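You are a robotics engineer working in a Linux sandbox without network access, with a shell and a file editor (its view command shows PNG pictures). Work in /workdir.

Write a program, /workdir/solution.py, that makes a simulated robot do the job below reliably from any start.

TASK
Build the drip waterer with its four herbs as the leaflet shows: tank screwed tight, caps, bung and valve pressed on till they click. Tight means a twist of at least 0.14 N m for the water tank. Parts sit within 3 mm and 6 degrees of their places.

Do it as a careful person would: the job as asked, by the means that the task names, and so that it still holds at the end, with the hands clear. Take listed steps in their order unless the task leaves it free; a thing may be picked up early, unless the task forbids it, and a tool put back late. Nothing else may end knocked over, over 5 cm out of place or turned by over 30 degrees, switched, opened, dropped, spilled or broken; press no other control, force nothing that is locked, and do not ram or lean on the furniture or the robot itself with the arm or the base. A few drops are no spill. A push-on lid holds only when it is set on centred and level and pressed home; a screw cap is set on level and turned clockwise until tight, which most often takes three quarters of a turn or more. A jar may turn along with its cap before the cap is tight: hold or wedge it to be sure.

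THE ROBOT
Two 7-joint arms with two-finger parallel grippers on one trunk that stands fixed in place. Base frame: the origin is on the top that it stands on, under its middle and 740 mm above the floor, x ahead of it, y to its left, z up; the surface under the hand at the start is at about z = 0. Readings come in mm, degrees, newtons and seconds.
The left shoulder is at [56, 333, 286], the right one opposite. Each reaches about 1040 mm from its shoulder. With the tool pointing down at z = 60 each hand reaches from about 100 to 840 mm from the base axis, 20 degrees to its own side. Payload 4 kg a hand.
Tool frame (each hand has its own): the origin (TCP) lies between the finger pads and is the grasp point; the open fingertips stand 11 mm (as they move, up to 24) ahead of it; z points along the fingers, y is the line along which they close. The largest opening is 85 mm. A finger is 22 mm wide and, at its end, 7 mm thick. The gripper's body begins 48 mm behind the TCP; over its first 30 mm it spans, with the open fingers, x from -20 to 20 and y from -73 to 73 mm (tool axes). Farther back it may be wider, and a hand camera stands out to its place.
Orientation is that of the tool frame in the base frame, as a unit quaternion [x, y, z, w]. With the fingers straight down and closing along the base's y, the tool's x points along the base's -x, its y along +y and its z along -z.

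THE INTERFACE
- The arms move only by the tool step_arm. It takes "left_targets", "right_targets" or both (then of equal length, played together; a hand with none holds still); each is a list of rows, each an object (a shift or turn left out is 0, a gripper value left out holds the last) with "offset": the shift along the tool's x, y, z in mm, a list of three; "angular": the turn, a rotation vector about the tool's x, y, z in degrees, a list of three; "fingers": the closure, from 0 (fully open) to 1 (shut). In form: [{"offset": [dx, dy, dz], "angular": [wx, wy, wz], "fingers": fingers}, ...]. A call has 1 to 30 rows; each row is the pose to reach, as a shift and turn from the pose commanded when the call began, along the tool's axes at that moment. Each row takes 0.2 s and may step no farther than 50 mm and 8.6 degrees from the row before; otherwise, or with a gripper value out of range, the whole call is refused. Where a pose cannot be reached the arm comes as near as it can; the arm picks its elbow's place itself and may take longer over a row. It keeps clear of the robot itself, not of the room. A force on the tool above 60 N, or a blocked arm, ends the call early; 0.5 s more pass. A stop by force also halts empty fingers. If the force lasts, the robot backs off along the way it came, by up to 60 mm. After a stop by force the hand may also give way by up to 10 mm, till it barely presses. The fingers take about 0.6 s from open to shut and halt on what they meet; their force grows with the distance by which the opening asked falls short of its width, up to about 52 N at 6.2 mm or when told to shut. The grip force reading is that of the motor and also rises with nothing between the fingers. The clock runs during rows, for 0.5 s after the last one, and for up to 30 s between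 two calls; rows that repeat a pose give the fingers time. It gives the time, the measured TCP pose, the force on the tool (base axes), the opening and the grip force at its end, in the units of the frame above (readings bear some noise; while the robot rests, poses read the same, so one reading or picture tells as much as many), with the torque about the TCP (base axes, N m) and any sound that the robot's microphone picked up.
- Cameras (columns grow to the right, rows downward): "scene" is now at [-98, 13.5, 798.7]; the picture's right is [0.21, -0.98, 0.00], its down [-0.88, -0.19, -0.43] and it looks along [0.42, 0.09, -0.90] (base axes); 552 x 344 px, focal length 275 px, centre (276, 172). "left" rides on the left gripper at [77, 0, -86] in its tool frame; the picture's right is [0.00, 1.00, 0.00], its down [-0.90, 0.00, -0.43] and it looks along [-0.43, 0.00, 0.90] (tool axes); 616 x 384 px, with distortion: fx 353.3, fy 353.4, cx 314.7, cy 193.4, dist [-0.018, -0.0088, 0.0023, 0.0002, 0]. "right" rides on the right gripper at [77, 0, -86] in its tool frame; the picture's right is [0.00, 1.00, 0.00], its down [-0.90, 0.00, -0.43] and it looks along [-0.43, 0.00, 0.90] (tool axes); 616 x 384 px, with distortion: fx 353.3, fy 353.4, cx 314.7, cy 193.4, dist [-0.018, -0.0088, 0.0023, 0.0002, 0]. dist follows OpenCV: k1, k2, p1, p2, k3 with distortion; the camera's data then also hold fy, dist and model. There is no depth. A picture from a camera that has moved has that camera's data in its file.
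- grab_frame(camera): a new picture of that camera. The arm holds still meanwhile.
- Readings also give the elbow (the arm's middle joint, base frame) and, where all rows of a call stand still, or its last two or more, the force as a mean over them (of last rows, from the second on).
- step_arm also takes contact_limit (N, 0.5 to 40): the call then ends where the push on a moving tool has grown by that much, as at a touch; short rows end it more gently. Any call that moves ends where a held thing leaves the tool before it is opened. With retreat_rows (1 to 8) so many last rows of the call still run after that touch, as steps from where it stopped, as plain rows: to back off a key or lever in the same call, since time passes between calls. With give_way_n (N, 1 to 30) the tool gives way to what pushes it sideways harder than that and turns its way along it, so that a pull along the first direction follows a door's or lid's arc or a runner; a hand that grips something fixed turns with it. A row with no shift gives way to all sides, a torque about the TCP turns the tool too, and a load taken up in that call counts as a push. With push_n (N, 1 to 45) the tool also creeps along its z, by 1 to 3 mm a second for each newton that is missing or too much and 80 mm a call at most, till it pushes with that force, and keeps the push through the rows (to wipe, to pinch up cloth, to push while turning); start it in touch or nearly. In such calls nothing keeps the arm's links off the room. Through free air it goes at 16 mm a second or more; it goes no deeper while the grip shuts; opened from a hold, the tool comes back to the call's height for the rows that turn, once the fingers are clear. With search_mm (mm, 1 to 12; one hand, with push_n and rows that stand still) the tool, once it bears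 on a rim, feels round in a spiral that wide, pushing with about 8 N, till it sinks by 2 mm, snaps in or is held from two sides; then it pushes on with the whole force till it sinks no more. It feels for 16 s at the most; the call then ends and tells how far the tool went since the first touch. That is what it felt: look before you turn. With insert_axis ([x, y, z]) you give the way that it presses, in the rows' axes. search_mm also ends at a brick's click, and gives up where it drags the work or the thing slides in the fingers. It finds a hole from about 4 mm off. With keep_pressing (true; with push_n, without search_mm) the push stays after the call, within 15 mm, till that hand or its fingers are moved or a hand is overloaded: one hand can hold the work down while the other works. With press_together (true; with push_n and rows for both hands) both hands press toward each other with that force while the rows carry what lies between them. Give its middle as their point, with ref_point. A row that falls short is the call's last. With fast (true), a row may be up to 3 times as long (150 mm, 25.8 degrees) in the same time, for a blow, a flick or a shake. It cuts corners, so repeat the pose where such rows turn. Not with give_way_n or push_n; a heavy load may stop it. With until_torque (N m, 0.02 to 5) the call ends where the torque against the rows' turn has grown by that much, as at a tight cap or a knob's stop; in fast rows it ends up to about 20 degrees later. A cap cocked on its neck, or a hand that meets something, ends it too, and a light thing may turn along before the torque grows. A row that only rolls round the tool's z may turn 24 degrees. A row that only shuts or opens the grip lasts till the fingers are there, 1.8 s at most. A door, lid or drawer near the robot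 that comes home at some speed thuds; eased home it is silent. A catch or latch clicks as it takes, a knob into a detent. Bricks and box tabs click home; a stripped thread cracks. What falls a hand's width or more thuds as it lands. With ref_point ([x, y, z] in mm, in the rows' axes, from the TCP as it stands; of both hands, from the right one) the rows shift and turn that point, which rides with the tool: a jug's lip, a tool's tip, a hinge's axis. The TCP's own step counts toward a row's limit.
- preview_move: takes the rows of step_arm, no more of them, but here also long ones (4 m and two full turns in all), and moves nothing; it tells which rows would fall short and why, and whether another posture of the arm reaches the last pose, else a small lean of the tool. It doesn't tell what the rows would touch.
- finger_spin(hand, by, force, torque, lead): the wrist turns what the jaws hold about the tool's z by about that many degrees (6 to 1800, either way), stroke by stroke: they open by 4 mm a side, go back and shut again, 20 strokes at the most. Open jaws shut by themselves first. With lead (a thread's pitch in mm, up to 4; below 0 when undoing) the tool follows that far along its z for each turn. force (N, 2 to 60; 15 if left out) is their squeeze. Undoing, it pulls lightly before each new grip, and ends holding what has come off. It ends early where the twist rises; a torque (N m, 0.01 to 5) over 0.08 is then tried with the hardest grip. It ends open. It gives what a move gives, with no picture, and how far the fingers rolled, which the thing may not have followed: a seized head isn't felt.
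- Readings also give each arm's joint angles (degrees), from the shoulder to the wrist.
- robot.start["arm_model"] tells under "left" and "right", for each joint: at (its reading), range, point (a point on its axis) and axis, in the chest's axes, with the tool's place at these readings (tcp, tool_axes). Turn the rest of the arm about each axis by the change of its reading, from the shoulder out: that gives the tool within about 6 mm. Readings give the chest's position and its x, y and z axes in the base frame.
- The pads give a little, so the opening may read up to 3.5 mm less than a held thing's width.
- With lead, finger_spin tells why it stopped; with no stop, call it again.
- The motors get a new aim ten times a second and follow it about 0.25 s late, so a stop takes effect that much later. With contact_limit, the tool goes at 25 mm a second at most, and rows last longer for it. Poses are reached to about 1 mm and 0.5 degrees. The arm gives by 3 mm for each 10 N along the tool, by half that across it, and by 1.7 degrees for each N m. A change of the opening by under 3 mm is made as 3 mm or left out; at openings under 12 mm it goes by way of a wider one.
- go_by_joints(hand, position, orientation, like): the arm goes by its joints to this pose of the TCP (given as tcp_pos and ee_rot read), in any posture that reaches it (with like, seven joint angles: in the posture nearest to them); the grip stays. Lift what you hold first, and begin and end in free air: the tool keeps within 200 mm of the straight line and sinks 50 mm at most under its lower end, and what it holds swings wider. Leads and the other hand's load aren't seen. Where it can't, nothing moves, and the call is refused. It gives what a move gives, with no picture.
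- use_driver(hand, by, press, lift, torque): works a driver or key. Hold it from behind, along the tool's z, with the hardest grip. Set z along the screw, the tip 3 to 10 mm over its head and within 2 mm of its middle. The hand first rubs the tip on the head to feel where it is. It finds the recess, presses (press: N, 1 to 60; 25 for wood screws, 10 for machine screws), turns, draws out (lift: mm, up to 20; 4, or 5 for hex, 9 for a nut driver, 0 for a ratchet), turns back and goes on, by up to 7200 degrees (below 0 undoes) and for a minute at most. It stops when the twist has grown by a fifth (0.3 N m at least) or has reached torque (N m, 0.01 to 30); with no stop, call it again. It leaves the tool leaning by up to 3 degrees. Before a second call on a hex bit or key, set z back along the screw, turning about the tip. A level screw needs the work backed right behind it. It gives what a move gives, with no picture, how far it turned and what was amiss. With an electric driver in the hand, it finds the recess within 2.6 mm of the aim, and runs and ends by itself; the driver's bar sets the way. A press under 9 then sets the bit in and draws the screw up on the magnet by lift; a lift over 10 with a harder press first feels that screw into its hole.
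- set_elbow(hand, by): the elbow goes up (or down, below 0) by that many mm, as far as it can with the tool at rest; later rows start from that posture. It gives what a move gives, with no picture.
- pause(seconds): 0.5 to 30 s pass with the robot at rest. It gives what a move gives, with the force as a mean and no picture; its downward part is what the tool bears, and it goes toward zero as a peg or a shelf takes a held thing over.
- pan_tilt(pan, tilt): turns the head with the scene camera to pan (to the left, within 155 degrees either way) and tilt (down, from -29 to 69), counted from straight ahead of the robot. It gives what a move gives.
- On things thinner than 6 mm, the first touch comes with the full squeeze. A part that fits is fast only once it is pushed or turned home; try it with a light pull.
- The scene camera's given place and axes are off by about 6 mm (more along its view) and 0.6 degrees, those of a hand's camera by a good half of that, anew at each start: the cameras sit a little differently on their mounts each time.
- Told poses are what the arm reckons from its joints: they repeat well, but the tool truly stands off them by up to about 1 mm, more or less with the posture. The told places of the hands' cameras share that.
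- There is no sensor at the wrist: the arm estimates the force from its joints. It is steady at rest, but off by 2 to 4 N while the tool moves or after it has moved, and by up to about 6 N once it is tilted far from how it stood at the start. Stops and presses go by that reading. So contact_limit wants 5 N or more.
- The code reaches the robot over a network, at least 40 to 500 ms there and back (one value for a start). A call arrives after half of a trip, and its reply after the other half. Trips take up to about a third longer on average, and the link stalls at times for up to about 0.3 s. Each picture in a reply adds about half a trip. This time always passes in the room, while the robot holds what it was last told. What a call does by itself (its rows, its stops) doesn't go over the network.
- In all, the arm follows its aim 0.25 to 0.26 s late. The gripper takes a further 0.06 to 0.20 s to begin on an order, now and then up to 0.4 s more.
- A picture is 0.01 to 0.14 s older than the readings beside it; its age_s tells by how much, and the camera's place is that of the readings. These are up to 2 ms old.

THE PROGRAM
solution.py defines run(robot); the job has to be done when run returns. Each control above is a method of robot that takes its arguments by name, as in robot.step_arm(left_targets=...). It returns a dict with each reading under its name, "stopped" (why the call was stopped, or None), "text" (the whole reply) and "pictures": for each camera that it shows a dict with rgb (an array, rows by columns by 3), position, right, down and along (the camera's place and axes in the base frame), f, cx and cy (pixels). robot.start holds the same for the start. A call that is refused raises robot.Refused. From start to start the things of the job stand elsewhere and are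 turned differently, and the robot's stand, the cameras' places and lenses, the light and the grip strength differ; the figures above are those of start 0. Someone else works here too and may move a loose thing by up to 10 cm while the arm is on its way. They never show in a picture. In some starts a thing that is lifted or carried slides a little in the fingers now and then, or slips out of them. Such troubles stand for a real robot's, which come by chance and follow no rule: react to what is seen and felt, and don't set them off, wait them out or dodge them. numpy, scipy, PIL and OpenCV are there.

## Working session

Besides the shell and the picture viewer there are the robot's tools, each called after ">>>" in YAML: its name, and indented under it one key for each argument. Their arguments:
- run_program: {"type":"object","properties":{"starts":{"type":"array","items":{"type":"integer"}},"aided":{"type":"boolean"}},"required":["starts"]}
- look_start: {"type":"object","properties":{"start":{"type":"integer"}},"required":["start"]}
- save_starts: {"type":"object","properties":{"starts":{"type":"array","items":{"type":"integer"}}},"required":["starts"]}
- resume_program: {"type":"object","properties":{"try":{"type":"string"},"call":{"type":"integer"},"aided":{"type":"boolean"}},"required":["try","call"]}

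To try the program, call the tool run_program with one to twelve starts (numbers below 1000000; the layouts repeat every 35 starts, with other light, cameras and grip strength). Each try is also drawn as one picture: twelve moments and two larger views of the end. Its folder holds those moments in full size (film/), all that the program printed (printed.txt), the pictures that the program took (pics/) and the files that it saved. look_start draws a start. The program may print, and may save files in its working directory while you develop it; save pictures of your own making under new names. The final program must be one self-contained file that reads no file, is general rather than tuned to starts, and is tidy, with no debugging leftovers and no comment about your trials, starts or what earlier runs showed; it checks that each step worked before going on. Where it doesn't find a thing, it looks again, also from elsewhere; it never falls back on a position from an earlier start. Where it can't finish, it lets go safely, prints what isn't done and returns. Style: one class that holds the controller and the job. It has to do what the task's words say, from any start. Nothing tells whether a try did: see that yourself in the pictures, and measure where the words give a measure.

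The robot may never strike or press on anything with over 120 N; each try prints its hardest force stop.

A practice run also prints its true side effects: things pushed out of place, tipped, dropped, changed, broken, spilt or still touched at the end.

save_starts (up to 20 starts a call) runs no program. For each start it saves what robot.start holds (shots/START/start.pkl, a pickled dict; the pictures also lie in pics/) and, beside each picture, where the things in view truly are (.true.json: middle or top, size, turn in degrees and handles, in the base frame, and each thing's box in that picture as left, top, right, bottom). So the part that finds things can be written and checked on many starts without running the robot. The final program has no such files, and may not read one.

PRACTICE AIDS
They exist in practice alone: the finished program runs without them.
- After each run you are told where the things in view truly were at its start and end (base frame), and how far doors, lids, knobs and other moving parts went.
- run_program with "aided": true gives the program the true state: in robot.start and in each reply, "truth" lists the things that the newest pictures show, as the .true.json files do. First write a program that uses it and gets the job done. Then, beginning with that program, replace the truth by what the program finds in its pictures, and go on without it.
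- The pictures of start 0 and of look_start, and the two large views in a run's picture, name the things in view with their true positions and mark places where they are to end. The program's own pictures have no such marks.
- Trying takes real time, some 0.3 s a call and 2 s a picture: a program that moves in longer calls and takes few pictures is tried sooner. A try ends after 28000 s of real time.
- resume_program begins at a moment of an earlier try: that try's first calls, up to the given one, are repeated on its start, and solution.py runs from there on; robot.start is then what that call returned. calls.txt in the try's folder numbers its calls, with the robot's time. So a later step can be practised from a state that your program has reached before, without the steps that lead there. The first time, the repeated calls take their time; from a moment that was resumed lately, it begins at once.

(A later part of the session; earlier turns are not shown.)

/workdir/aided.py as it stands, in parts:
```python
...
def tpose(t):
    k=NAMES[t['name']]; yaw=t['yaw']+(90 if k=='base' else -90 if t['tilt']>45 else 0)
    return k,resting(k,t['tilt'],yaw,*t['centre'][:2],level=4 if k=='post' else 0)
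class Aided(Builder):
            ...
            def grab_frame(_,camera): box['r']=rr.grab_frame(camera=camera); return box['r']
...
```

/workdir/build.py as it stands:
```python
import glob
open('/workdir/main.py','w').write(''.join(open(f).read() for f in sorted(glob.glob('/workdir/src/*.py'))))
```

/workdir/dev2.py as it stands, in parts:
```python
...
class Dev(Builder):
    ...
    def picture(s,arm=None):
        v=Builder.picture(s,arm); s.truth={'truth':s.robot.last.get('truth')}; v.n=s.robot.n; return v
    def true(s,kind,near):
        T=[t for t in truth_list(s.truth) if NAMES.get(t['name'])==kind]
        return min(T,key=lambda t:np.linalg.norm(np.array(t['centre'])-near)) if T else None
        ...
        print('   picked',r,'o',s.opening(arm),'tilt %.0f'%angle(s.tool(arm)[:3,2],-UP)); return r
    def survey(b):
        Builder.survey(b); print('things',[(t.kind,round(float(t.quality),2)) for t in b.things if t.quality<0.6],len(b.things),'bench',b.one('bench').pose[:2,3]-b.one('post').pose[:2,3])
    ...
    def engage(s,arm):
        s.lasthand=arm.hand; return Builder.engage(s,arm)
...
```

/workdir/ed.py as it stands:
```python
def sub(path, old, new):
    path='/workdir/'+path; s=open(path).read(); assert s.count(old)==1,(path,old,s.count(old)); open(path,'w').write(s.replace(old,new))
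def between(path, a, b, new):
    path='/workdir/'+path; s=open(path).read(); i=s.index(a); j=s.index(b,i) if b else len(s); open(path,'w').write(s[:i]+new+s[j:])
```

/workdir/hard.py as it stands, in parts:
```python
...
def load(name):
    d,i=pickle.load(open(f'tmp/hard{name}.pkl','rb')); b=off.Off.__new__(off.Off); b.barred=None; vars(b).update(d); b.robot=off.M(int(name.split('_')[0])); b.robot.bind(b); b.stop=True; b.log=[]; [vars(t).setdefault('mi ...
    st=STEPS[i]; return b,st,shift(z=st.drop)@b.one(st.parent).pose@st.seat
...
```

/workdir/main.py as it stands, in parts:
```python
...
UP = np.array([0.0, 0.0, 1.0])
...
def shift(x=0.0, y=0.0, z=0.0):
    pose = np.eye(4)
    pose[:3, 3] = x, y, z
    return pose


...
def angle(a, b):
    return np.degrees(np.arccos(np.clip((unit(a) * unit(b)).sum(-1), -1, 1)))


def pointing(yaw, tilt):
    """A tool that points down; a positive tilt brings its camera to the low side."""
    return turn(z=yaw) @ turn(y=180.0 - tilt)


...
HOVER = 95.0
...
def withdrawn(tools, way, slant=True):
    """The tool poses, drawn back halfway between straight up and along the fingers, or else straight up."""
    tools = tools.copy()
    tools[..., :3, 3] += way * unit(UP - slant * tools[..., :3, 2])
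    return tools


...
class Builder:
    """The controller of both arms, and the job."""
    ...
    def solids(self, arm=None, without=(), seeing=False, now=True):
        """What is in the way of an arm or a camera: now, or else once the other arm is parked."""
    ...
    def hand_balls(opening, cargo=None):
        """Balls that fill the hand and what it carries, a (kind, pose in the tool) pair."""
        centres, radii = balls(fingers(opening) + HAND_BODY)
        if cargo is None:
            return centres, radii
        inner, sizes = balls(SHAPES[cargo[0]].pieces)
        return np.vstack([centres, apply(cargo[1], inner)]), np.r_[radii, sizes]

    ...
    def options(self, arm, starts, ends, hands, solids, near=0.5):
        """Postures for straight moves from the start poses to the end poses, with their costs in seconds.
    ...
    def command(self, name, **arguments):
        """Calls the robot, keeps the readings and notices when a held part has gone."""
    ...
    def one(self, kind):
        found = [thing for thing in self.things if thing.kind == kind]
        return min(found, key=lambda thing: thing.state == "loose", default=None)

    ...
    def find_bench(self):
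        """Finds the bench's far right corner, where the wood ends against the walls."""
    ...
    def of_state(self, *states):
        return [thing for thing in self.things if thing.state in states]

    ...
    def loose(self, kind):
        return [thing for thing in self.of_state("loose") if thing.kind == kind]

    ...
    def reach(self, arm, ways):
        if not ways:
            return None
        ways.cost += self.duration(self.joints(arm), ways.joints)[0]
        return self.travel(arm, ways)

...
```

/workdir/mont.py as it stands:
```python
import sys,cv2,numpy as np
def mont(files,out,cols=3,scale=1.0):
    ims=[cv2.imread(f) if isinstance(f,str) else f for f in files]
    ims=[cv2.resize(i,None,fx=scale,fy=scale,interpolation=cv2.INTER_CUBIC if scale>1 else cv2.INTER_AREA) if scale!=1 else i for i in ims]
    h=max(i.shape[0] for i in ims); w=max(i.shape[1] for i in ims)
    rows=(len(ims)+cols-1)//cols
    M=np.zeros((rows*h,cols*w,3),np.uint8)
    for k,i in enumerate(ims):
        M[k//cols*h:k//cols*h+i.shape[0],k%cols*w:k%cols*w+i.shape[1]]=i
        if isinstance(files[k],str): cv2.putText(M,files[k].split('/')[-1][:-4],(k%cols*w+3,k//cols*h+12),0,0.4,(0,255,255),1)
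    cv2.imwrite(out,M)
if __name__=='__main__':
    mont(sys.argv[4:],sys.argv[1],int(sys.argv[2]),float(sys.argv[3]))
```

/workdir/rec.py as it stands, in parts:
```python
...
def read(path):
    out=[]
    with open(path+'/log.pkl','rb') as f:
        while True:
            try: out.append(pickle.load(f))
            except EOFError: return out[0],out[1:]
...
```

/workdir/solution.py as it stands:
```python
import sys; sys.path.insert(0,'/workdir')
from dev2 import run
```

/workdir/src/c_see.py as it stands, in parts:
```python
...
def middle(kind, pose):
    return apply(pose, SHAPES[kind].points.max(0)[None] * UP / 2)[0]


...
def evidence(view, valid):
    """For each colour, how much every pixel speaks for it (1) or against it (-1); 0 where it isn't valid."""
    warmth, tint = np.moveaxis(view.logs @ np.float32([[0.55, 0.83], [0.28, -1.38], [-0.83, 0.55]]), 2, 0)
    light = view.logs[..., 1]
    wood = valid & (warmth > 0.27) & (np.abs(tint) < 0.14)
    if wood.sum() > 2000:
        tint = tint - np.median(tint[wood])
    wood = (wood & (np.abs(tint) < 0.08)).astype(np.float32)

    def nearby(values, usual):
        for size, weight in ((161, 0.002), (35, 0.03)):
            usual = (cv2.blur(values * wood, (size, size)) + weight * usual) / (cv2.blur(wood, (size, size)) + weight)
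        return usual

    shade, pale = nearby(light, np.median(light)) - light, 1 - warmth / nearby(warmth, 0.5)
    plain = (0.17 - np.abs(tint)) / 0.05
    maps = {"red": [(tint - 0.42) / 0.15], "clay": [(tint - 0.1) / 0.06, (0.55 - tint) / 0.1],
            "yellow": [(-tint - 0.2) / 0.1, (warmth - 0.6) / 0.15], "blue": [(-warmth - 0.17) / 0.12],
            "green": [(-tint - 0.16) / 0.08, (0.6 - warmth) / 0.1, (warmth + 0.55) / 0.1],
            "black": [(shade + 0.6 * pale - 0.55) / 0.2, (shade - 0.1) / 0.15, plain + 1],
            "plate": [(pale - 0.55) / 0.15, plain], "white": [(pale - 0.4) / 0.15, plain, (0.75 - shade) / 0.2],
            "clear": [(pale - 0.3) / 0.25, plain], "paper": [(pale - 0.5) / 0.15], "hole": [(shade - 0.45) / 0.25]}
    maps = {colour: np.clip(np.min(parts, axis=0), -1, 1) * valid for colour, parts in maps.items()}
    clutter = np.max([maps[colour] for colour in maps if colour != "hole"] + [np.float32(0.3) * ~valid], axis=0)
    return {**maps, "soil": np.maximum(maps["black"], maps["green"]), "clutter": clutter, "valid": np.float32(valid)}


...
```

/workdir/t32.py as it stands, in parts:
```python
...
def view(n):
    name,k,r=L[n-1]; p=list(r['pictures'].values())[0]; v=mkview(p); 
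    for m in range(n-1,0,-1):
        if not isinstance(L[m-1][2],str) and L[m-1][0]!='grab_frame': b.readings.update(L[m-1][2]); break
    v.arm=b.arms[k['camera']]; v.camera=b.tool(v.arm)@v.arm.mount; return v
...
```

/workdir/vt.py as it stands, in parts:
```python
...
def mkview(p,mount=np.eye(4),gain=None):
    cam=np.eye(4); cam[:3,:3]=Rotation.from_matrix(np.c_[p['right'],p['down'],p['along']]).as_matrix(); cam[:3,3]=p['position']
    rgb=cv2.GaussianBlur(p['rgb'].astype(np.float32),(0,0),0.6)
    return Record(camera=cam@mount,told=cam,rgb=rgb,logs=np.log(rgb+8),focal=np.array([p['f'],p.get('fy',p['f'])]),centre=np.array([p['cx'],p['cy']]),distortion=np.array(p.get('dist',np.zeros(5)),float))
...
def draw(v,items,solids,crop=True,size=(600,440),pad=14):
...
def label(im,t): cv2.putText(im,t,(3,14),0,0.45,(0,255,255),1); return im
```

```bash
cd /workdir && cat > e3.py <<'EOF'
from ed import *
sub('src/c_see.py','''    wood = (wood & (np.abs(tint) < 0.08)).astype(np.float32)
''','''    paleness = np.percentile(np.r_[warmth[valid & (np.abs(tint) < 0.14)], 0.5], 80) - warmth
    wood = (wood & (np.abs(tint) < 0.08)).astype(np.float32)
''')
sub('src/c_see.py','''"paper": [(pale - 0.5) / 0.15]''','''"paper": [(paleness - 0.29) / 0.06]''')
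sub('src/c_see.py','''    clutter = np.max(''','''    for colour in ("red", "yellow", "blue"):
        maps[colour] = np.maximum(maps[colour], -np.clip((view.rgb.max(2) - 18) / 20, 0, 1))
    clutter = np.max(''')
sub('dev2.py','''    def survey(b):''','''    def find_bench(b):
        Builder.find_bench(b); b.command('pan_tilt',pan=0,tilt=-29); b.robot.grab_frame(camera='scene')
    def search(b,kind,centre):
        b.searches=getattr(b,'searches',0)+1; print('  search',kind,centre)
        try: Builder.search(b,kind,centre)
        except RuntimeError as e: raise KeyError(str(e))
    def survey(b):''')
EOF
python3 e3.py && python3 build.py && cat > col.py <<'EOF'
"""collects close views of loose parts"""
from dev2 import *
import dev2
class Col(Dev):
    def finish(s): pass
    def achieve(s,step):
        out=[]
        for kind,count in (('bung',5),('valve',4),('cap',1),('dripper',1)):
            if not s.loose(kind): print('none',kind); continue
            th=s.loose(kind)[0]; c=middle(kind,th.pose)
            for k in range(count):
                tilts=[s.random.choice([-45,-30,-15,0,15,30,45,60])] if k else [25]
                ends=np.array([shift(*c)@pointing(y,t) for t in tilts for y in s.random.uniform(0,360)+np.arange(0,360,45)])
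                tools=withdrawn(ends,HOVER); hand=s.hand_balls(85)
                for arm in sorted(s.arms.values(),key=s.handover):
                    f=s.options(arm,tools,tools,(hand,hand),s.solids(arm,now=False),near=10)
                    if f:
                        s.engage(arm)
                        if s.reach(arm,f) is not None:
                            v=s.picture(arm); out.append(Record(n=v.n,kind=kind,pose=th.pose,hand=arm.hand,camera=v.camera,solids=s.solids(arm,[th],seeing=True),open=s.solids(arm,s.of_state('loose'),seeing=True),bench=s.one('bench').pose,true=s.true(kind,c))); break
        pickle.dump(out,open('col.pkl','wb'))
def run(robot):
    dev2.Dev=Col; dev2.run(robot,last=1)
EOF
printf "import sys; sys.path.insert(0,'/workdir')\nfrom col import run\n" > solution.py
```

```text
(no output)
```

>>> run_program:
  starts: [8,40,47,45,48,53,55,58,60,62]
  aided: true

```text
start 8: the program ran to its end; ended at 277 s after 182 calls; force stops 0; side effects: none; picture: runs/032_start8/film.png
truly, at the start (base frame, mm): waterer base middle [296.0, -480.0, 22.0], turned -85.0 degrees; square post middle [462.0, -755.0, 79.0], turned -90.0 degrees; pipe cross middle [146.0, -159.0, 21.0], turned 82.0 degrees; potted herb middle [47.0, -640.0, 42.0], turned 102.0 degrees; dripper middle [613.0, -745.0, 6.0], turned 158.0 degrees; potted herb middle [78.0, -831.0, 42.0], turned -12.0 degrees; dripper middle [92.0, -498.0, 6.0], turned -169.0 degrees; potted herb middle [265.0, -778.0, 42.0], turned 107.0 degrees; dripper middle [542.0, -776.0, 6.0], turned 150.0 degrees; potted herb middle [297.0, -910.0, 42.0], turned -83.0 degrees; dripper middle [367.0, -760.0, 6.0], turned 151.0 degrees; tank strainer middle [351.0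, -194.0, 16.0], turned 143.0 degrees; tank lid middle [229.0, -295.0, 15.0], turned -178.0 degrees; dripper cap middle [124.0, -602.0, 10.0], turned 165.0 degrees; dripper cap middle [145.0, -770.0, 10.0], turned -101.0 degrees; dripper cap middle [328.0, -654.0, 10.0], turned -66.0 degrees
truly, at the end (base frame, mm): waterer base middle [296.0, -480.0, 22.0], turned -85.0 degrees; pipe cross middle [146.0, -159.0, 21.0], turned 82.0 degrees; potted herb middle [47.0, -640.0, 42.0], turned 102.0 degrees; dripper middle [92.0, -498.0, 6.0], turned -169.0 degrees; tank lid middle [229.0, -295.0, 15.0], turned -178.0 degrees; water tank middle [524.0, -115.0, 30.0], turned -170.0 degrees
ok -1  t 276.9 cpu 31

start 40: the program ran to its end; ended at 289 s after 170 calls; force stops 0; side effects: none; picture: runs/032_start40/film.png
truly, at the start (base frame, mm): waterer base middle [309.0, -150.0, 22.0], turned -90.0 degrees; square post middle [462.0, -455.0, 79.0], turned -90.0 degrees; pipe cross middle [256.0, 60.0, 21.0], turned -87.0 degrees; potted herb middle [87.0, -171.0, 42.0], turned 117.0 degrees; dripper middle [220.0, -302.0, 6.0], turned 162.0 degrees; potted herb middle [251.0, -408.0, 42.0], turned -4.0 degrees; dripper middle [497.0, -527.0, 6.0], turned 129.0 degrees; potted herb middle [322.0, -310.0, 42.0], turned 118.0 degrees; dripper middle [223.0, -569.0, 6.0], turned 9.0 degrees; potted herb middle [331.0, -464.0, 42.0], turned -76.0 degrees; dripper middle [331.0, -553.0, 6.0], turned 5.0 degrees; tank strainer middle [391.0, 57.0, 16.0], turned -51.0 degrees; tank lid middle [332.0, 218.0, 15.0], turned 81.0 degrees; dripper cap middle [384.0, -552.0, 10.0], turned 1.0 degrees; dripper cap middle [459.0, -220.0, 10.0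], turned 60.0 degrees; dripper cap middle [589.0, -394.0, 10.0], turned -65.0 degrees
truly, at the end (base frame, mm): dripper middle [220.0, -302.0, 6.0], turned 162.0 degrees; potted herb middle [251.0, -408.0, 42.0], turned -4.0 degrees; dripper middle [223.0, -569.0, 6.0], turned 9.0 degrees; potted herb middle [331.0, -464.0, 42.0], turned -76.0 degrees; dripper middle [331.0, -553.0, 6.0], turned 5.0 degrees; dripper cap middle [384.0, -552.0, 10.0], turned 1.0 degrees; dripper cap middle [459.0, -220.0, 10.0], turned 60.0 degrees; dripper cap middle [289.0, -544.0, 10.0], turned 8.0 degrees; water tank middle [540.0, 199.0, 30.0], turned 25.0 degrees; drain bung middle [138.0, -389.0, 13.0], turned 156.0 degrees
ok -1  t 288.3 cpu 32

start 47: the program ran to its end; ended at 214 s after 142 calls; force stops 0; side effects: none; picture: runs/032_start47/film.png
truly, at the start (base frame, mm): waterer base middle [294.0, 54.0, 22.0], turned -89.0 degrees; square post middle [462.0, -255.0, 79.0], turned -90.0 degrees; pipe cross middle [252.0, 317.0, 21.0], turned -28.0 degrees; potted herb middle [22.0, -205.0, 42.0], turned -167.0 degrees; dripper middle [263.0, -170.0, 6.0], turned -22.0 degrees; potted herb middle [207.0, -101.0, 42.0], turned -4.0 degrees; dripper middle [496.0, -222.0, 6.0], turned 161.0 degrees; potted herb middle [362.0, -101.0, 42.0], turned 166.0 degrees; dripper middle [352.0, -304.0, 6.0], turned -178.0 degrees; potted herb middle [59.0, -97.0, 42.0], turned -8.0 degrees; dripper middle [359.0, -231.0, 6.0], turned 15.0 degrees; tank strainer middle [396.0, 326.0, 16.0], turned -84.0 degrees; tank lid middle [415.0, 219.0, 15.0], turned -98.0 degrees; dripper cap middle [350.0, -410.0, 10.0], turned -7.0 degrees; dripper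 cap middle [210.0, -280.0, 10.0], turned 56.0 degrees; dripper cap middle [269.0, -246.0, 10.0], turned 90.0 degrees
truly, at the end (base frame, mm): square post middle [462.0, -255.0, 79.0], turned -90.0 degrees; dripper middle [263.0, -170.0, 6.0], turned -22.0 degrees; potted herb middle [207.0, -101.0, 42.0], turned -4.0 degrees; potted herb middle [362.0, -101.0, 42.0], turned 166.0 degrees; dripper middle [352.0, -304.0, 6.0], turned -178.0 degrees; dripper middle [359.0, -231.0, 6.0], turned 15.0 degrees; dripper cap middle [350.0, -410.0, 10.0], turned -7.0 degrees; dripper cap middle [210.0, -280.0, 10.0], turned 56.0 degrees; dripper cap middle [269.0, -246.0, 10.0], turned 90.0 degrees; dripper cap middle [207.0, -172.0, 10.0], turned -68.0 degrees; drain bung middle [370.0, -270.0, 11.0], turned 48.0 degrees
ok -1  t 214.2 cpu 28

start 45: the program ran to its end; ended at 270 s after 178 calls; force stops 0; side effects: none; picture: runs/032_start45/film.png
truly, at the start (base frame, mm): waterer base middle [237.0, -423.0, 22.0], turned -98.0 degrees; square post middle [462.0, -755.0, 79.0], turned -90.0 degrees; pipe cross middle [184.0, -180.0, 21.0], turned -23.0 degrees; potted herb middle [300.0, -900.0, 42.0], turned 48.0 degrees; dripper middle [116.0, -600.0, 6.0], turned -51.0 degrees; potted herb middle [125.0, -818.0, 42.0], turned -68.0 degrees; dripper middle [531.0, -844.0, 6.0], turned -161.0 degrees; potted herb middle [259.0, -773.0, 42.0], turned 141.0 degrees; dripper middle [47.0, -612.0, 6.0], turned -101.0 degrees; potted herb middle [552.0, -761.0, 42.0], turned 61.0 degrees; dripper middle [334.0, -777.0, 6.0], turned 123.0 degrees; tank strainer middle [469.0, -50.0, 16.0], turned 7.0 degrees; tank lid middle [425.0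, -256.0, 15.0], turned 61.0 degrees; dripper cap middle [211.0, -688.0, 10.0], turned -89.0 degrees; dripper cap middle [306.0, -601.0, 10.0], turned 17.0 degrees; dripper cap middle [192.0, -838.0, 10.0], turned 110.0 degrees
truly, at the end (base frame, mm): waterer base middle [237.0, -423.0, 22.0], turned -98.0 degrees; pipe cross middle [184.0, -180.0, 21.0], turned -23.0 degrees; dripper middle [116.0, -600.0, 6.0], turned -51.0 degrees; dripper middle [47.0, -612.0, 6.0], turned -101.0 degrees; tank strainer middle [469.0, -50.0, 16.0], turned 7.0 degrees; tank lid middle [425.0, -256.0, 15.0], turned 61.0 degrees; water tank middle [344.0, -92.0, 30.0], turned -54.0 degrees
ok -1  t 269.7 cpu 34

start 48: the program ran to its end; ended at 282 s after 163 calls; force stops 0; side effects: none; picture: runs/032_start48/film.png
truly, at the start (base frame, mm): waterer base middle [330.0, 60.0, 22.0], turned -88.0 degrees; square post middle [462.0, -255.0, 79.0], turned -90.0 degrees; pipe cross middle [241.0, 301.0, 21.0], turned 173.0 degrees; potted herb middle [548.0, -236.0, 42.0], turned -9.0 degrees; dripper middle [108.0, -16.0, 6.0], turned -5.0 degrees; potted herb middle [93.0, -113.0, 42.0], turned 92.0 degrees; dripper middle [351.0, -280.0, 6.0], turned 72.0 degrees; potted herb middle [129.0, 74.0, 42.0], turned -8.0 degrees; dripper middle [178.0, -73.0, 6.0], turned 22.0 degrees; potted herb middle [352.0, -409.0, 42.0], turned -110.0 degrees; dripper middle [247.0, -304.0, 6.0], turned 144.0 degrees; tank strainer middle [419.0, 315.0, 16.0], turned 20.0 degrees; tank lid middle [529.0, 364.0, 15.0], turned 29.0 degrees; dripper cap middle [333.0, -171.0, 10.0], turned 104.0 degrees; dripper cap middle [263.0, -90.0, 10.0], turned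 104.0 degrees; dripper cap middle [420.0, -354.0, 10.0], turned -36.0 degrees
truly, at the end (base frame, mm): waterer base middle [330.0, 60.0, 22.0], turned -88.0 degrees; pipe cross middle [241.0, 301.0, 21.0], turned 173.0 degrees; dripper middle [108.0, -16.0, 6.0], turned -5.0 degrees; potted herb middle [93.0, -113.0, 42.0], turned 92.0 degrees; potted herb middle [129.0, 74.0, 42.0], turned -8.0 degrees; dripper middle [178.0, -73.0, 6.0], turned 22.0 degrees; dripper cap middle [138.0, -289.0, 10.0], turned -62.0 degrees; water tank middle [289.0, 434.0, 30.0], turned 1.0 degrees
ok -1  t 281.6 cpu 33

start 53: the program ran to its end; ended at 219 s after 148 calls; force stops 0; side effects: none; picture: runs/032_start53/film.png
truly, at the start (base frame, mm): waterer base middle [309.0, -350.0, 22.0], turned -90.0 degrees; square post middle [462.0, -655.0, 79.0], turned -90.0 degrees; pipe cross middle [317.0, -143.0, 21.0], turned 91.0 degrees; potted herb middle [122.0, -447.0, 42.0], turned -135.0 degrees; dripper middle [200.0, -577.0, 6.0], turned -143.0 degrees; potted herb middle [57.0, -564.0, 42.0], turned -91.0 degrees; dripper middle [464.0, -462.0, 6.0], turned 146.0 degrees; potted herb middle [326.0, -619.0, 42.0], turned 116.0 degrees; dripper middle [247.0, -770.0, 6.0], turned 122.0 degrees; potted herb middle [227.0, -642.0, 42.0], turned 97.0 degrees; dripper middle [416.0, -795.0, 6.0], turned -2.0 degrees; tank strainer middle [430.0, 51.0, 16.0], turned -84.0 degrees; tank lid middle [488.0, -45.0, 15.0], turned -146.0 degrees; dripper cap middle [86.0, -673.0, 10.0], turned 96.0 degrees; dripper cap middle [318.0, -818.0, 10.0], turned 77.0 degrees; dripper cap middle [338.0, -556.0, 10.0], turned 2.0 degrees
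truly, at the end (base frame, mm): waterer base middle [309.0, -350.0, 22.0], turned -90.0 degrees; square post middle [462.0, -655.0, 79.0], turned -90.0 degrees; pipe cross middle [317.0, -143.0, 21.0], turned 91.0 degrees; dripper middle [464.0, -462.0, 6.0], turned 146.0 degrees; potted herb middle [326.0, -619.0, 42.0], turned 116.0 degrees; tank strainer middle [430.0, 51.0, 16.0], turned -84.0 degrees; tank lid middle [488.0, -45.0, 15.0], turned -146.0 degrees; dripper cap middle [318.0, -818.0, 10.0], turned 77.0 degrees; dripper cap middle [338.0, -556.0, 10.0], turned 2.0 degrees; dripper cap middle [523.0, -668.0, 10.0], turned 30.0 degrees; waterer leaflet middle [593.0, -350.0, 133.0], turned -90.0 degrees
ok -1  t 218.8 cpu 24

start 55: the program ran to its end; ended at 319 s after 208 calls; force stops 0; side effects: none; picture: runs/032_start55/film.png
truly, at the start (base frame, mm): waterer base middle [300.0, 95.0, 22.0], turned -89.0 degrees; square post middle [462.0, -205.0, 79.0], turned -90.0 degrees; pipe cross middle [222.0, 333.0, 21.0], turned 154.0 degrees; potted herb middle [198.0, -98.0, 42.0], turned 80.0 degrees; dripper middle [152.0, 124.0, 6.0], turned 167.0 degrees; potted herb middle [109.0, -79.0, 42.0], turned -43.0 degrees; dripper middle [403.0, -369.0, 6.0], turned -12.0 degrees; potted herb middle [321.0, -344.0, 42.0], turned 136.0 degrees; dripper middle [268.0, -136.0, 6.0], turned 50.0 degrees; potted herb middle [85.0, 90.0, 42.0], turned 100.0 degrees; dripper middle [294.0, -258.0, 6.0], turned -141.0 degrees; tank strainer middle [424.0, 512.0, 16.0], turned -168.0 degrees; tank lid middle [432.0, 256.0, 15.0], turned 168.0 degrees; dripper cap middle [47.0, -198.0, 10.0], turned -113.0 degrees; dripper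 cap middle [541.0, -275.0, 10.0], turned -76.0 degrees; dripper cap middle [231.0, -203.0, 10.0], turned 100.0 degrees
truly, at the end (base frame, mm): waterer base middle [300.0, 95.0, 22.0], turned -89.0 degrees; pipe cross middle [222.0, 333.0, 21.0], turned 154.0 degrees; dripper middle [152.0, 124.0, 6.0], turned 167.0 degrees; potted herb middle [109.0, -79.0, 42.0], turned -43.0 degrees; potted herb middle [321.0, -344.0, 42.0], turned 136.0 degrees; potted herb middle [85.0, 90.0, 42.0], turned 100.0 degrees; dripper cap middle [47.0, -198.0, 10.0], turned -113.0 degrees; dripper cap middle [203.0, -259.0, 10.0], turned 40.0 degrees
ok -1  t 318.6 cpu 31

start 58: the program ran to its end; ended at 292 s after 186 calls; force stops 0; side effects: none; picture: runs/032_start58/film.png
truly, at the start (base frame, mm): waterer base middle [323.0, 58.0, 22.0], turned -93.0 degrees; square post middle [462.0, -255.0, 79.0], turned -90.0 degrees; pipe cross middle [251.0, 383.0, 21.0], turned -139.0 degrees; potted herb middle [111.0, -87.0, 42.0], turned -15.0 degrees; dripper middle [261.0, -243.0, 6.0], turned -142.0 degrees; potted herb middle [318.0, -150.0, 42.0], turned -124.0 degrees; dripper middle [508.0, -196.0, 6.0], turned 62.0 degrees; potted herb middle [200.0, -152.0, 42.0], turned -134.0 degrees; dripper middle [342.0, -258.0, 6.0], turned -21.0 degrees; potted herb middle [60.0, -177.0, 42.0], turned -90.0 degrees; dripper middle [612.0, -203.0, 6.0], turned 31.0 degrees; tank strainer middle [301.0, 228.0, 16.0], turned -18.0 degrees; tank lid middle [445.0, 304.0, 15.0], turned -64.0 degrees; dripper cap middle [151.0, -383.0, 10.0], turned 77.0 degrees; dripper cap middle [385.0, -376.0, 10.0], turned 88.0 degrees; dripper cap middle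 [557.0, -289.0, 10.0], turned 154.0 degrees
truly, at the end (base frame, mm): waterer base middle [323.0, 58.0, 22.0], turned -93.0 degrees; square post middle [462.0, -255.0, 79.0], turned -90.0 degrees; potted herb middle [111.0, -87.0, 42.0], turned -15.0 degrees; dripper middle [261.0, -243.0, 6.0], turned -142.0 degrees; potted herb middle [318.0, -150.0, 42.0], turned -124.0 degrees; potted herb middle [200.0, -152.0, 42.0], turned -134.0 degrees; dripper middle [342.0, -258.0, 6.0], turned -21.0 degrees; potted herb middle [60.0, -177.0, 42.0], turned -90.0 degrees; dripper cap middle [151.0, -383.0, 10.0], turned 77.0 degrees; dripper cap middle [385.0, -376.0, 10.0], turned 88.0 degrees; dripper cap middle [201.0, -303.0, 10.0], turned -75.0 degrees; air valve middle [289.0, -326.0, 9.0], turned 148.0 degrees; drain bung middle [488.0, -348.0, 13.0], turned -31.0 degrees
ok -1  t 291.6 cpu 32

start 60: the program ran to its end; ended at 177 s after 126 calls; force stops 0; side effects: none; picture: runs/032_start60/film.png
truly, at the start (base frame, mm): waterer base middle [307.0, -436.0, 22.0], turned -89.0 degrees; square post middle [462.0, -755.0, 79.0], turned -90.0 degrees; pipe cross middle [215.0, -183.0, 21.0], turned -39.0 degrees; potted herb middle [113.0, -457.0, 42.0], turned 75.0 degrees; dripper middle [311.0, -617.0, 6.0], turned -44.0 degrees; potted herb middle [71.0, -639.0, 42.0], turned 7.0 degrees; potted herb middle [335.0, -763.0, 42.0], turned 111.0 degrees; dripper middle [135.0, -781.0, 6.0], turned 83.0 degrees; potted herb middle [277.0, -897.0, 42.0], turned -55.0 degrees; dripper middle [449.0, -547.0, 6.0], turned 36.0 degrees; tank strainer middle [374.0, -243.0, 16.0], turned -78.0 degrees; tank lid middle [490.0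, -141.0, 15.0], turned -30.0 degrees; dripper cap middle [245.0, -753.0, 10.0], turned -89.0 degrees; dripper cap middle [61.0, -544.0, 10.0], turned -176.0 degrees; dripper cap middle [249.0, -606.0, 10.0], turned 20.0 degrees; dripper cap middle [248.0, -696.0, 10.0], turned 62.0 degrees
truly, at the end (base frame, mm): dripper middle [135.0, -781.0, 6.0], turned 83.0 degrees; potted herb middle [277.0, -897.0, 42.0], turned -55.0 degrees; tank lid middle [490.0, -141.0, 15.0], turned -30.0 degrees; dripper cap middle [245.0, -753.0, 10.0], turned -89.0 degrees; drain bung middle [229.0, -819.0, 13.0], turned 162.0 degrees
ok -1  t 176.8 cpu 19

start 62: the program ran to its end; ended at 273 s after 183 calls; force stops 0; side effects: none; picture: runs/032_start62/film.png
truly, at the start (base frame, mm): waterer base middle [349.0, -254.0, 22.0], turned 8.0 degrees; square post middle [462.0, -555.0, 79.0], turned -90.0 degrees; pipe cross middle [175.0, 26.0, 21.0], turned 46.0 degrees; potted herb middle [230.0, -679.0, 42.0], turned -139.0 degrees; dripper middle [187.0, -224.0, 6.0], turned -26.0 degrees; potted herb middle [225.0, -497.0, 42.0], turned -88.0 degrees; dripper middle [63.0, -485.0, 6.0], turned 24.0 degrees; potted herb middle [329.0, -424.0, 42.0], turned -77.0 degrees; dripper middle [150.0, -577.0, 6.0], turned 123.0 degrees; potted herb middle [322.0, -510.0, 42.0], turned 5.0 degrees; dripper middle [427.0, -694.0, 6.0], turned -40.0 degrees; tank strainer middle [323.0, 72.0, 16.0], turned -1.0 degrees; tank lid middle [359.0, -83.0, 15.0], turned -80.0 degrees; dripper cap middle [537.0, -594.0, 10.0], turned -116.0 degrees; dripper cap middle [161.0, -517.0, 10.0], turned 49.0 degrees; dripper cap middle [169.0, -424.0, 10.0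], turned 150.0 degrees
truly, at the end (base frame, mm): waterer base middle [349.0, -254.0, 22.0], turned 8.0 degrees; pipe cross middle [175.0, 26.0, 21.0], turned 46.0 degrees; dripper middle [187.0, -224.0, 6.0], turned -26.0 degrees; tank strainer middle [323.0, 72.0, 16.0], turned -1.0 degrees; tank lid middle [359.0, -83.0, 15.0], turned -80.0 degrees; water tank middle [406.0, 139.0, 30.0], turned -87.0 degrees; waterer leaflet middle [596.0, -209.0, 133.0], turned -93.0 degrees
ok -1  t 272.9 cpu 35
```

```bash
cd /workdir && grep -h "^things\|none\|Stopped\|REFUSED" runs/032*/log.txt | cut -c1-150; cat > colv.py <<'EOF'
from vt import *
from aided import tpose
import glob,os
def cols(pat='032*'):
    if os.path.exists('tmp/col.pkl'): return pickle.load(open('tmp/col.pkl','rb'))
    out=[]
    for d in sorted(glob.glob('runs/'+pat)):
        st,L=rec.read(d)
        for r in pickle.load(open(d+'/col.pkl','rb')):
            r.view=mkview(L[r.n-1][2]['pictures'][r.hand]); r.view.camera=r.camera; r.run=d[9:]; out.append(r)
    pickle.dump(out,open('tmp/col.pkl','wb')); return out
if __name__=='__main__':
    C=cols(); print(len(C),sum(r.true is None for r in C))
    for r in C:
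        if r.kind in('bung','valve') and r.true: print(r.run,r.kind,r.true['tilt'],r.true['yaw'],'est %.0f'%angle(r.pose[:3,2],UP),(middle(r.kind,r.pose)-r.true['centre']).round(),end=' | ') if r is next(x for x in C if x.run==r.run and x.kind==r.kind and x.true) else None
    import sys
    ims=[label(draw(r.view,[(r.kind,tpose(r.true)[1])],r.solids,size=(150,130),pad=12),f'{r.run[5:]} {r.n}') for r in C if r.kind=='bung' and r.true]
    mont(ims,'tmp/a.png',10)
EOF
python3 colv.py
```

```text
things [] 23 bench [ 263.1 -283.7]
things [('dripper', 0.52)] 24 bench [ 255.3 -263. ]
things [('bung', 0.46)] 22 bench [ 264.2 -277.2]
none valve
things [] 23 bench [ 269.2 -276. ]
things [('valve', 0.58)] 22 bench [ 273.6 -282.5]
things [] 23 bench [ 265.4 -267.6]
things [('dripper', 0.46), ('dripper', 0.52), ('lid', 0.47)] 26 bench [ 244.8 -282. ]
things [] 23 bench [ 274.6 -299.9]
things [] 23 bench [ 275.  -282.9]
things [] 23 bench [ 264.5 -285.6]
101 2
start40 bung 0 156.0 est 0 [-1.  1. -0.] | start40 valve 90 107.0 est 90 [ 0.  1. -0.] | start45 bung 0 -68.0 est 0 [ 2.  1. -0.] | start45 valve 90 154.0 est 90 [ 2.  2. -0.] | start47 bung 54 48.0 est 0 [ 3. -0.  2.] | start48 bung 0 -45.0 est 0 [ 0. -2. -0.] | start48 valve 90 121.0 est 90 [ 0. -1. -0.] | start53 bung 0 64.0 est 0 [-1. -1. -0.] | start53 valve 90 149.0 est 90 [-3.  0. -0.] | start55 bung 0 -176.0 est 0 [ 2.  0. -0.] | start55 valve 90 -166.0 est 90 [ 0.  0. -0.] | start58 bung 0 -31.0 est 180 [-5.  8. -0.] | start58 valve 90 148.0 est 90 [-2.  2. -0.] | start60 bung 0 162.0 est 0 [ 1. -2. -0.] | start60 valve 90 -99.0 est 90 [ 4. -0. -0.] | start62 bung 0 -90.0 est 0 [-0.  0. -0.] | start62 valve 90 -157.0 est 90 [-0. -1. -0.] | start8 bung 0 94.0 est 0 [-1.  1. -0.] | start8 valve 90 147.0 est 90 [-1.  3.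 -0.] | 
```

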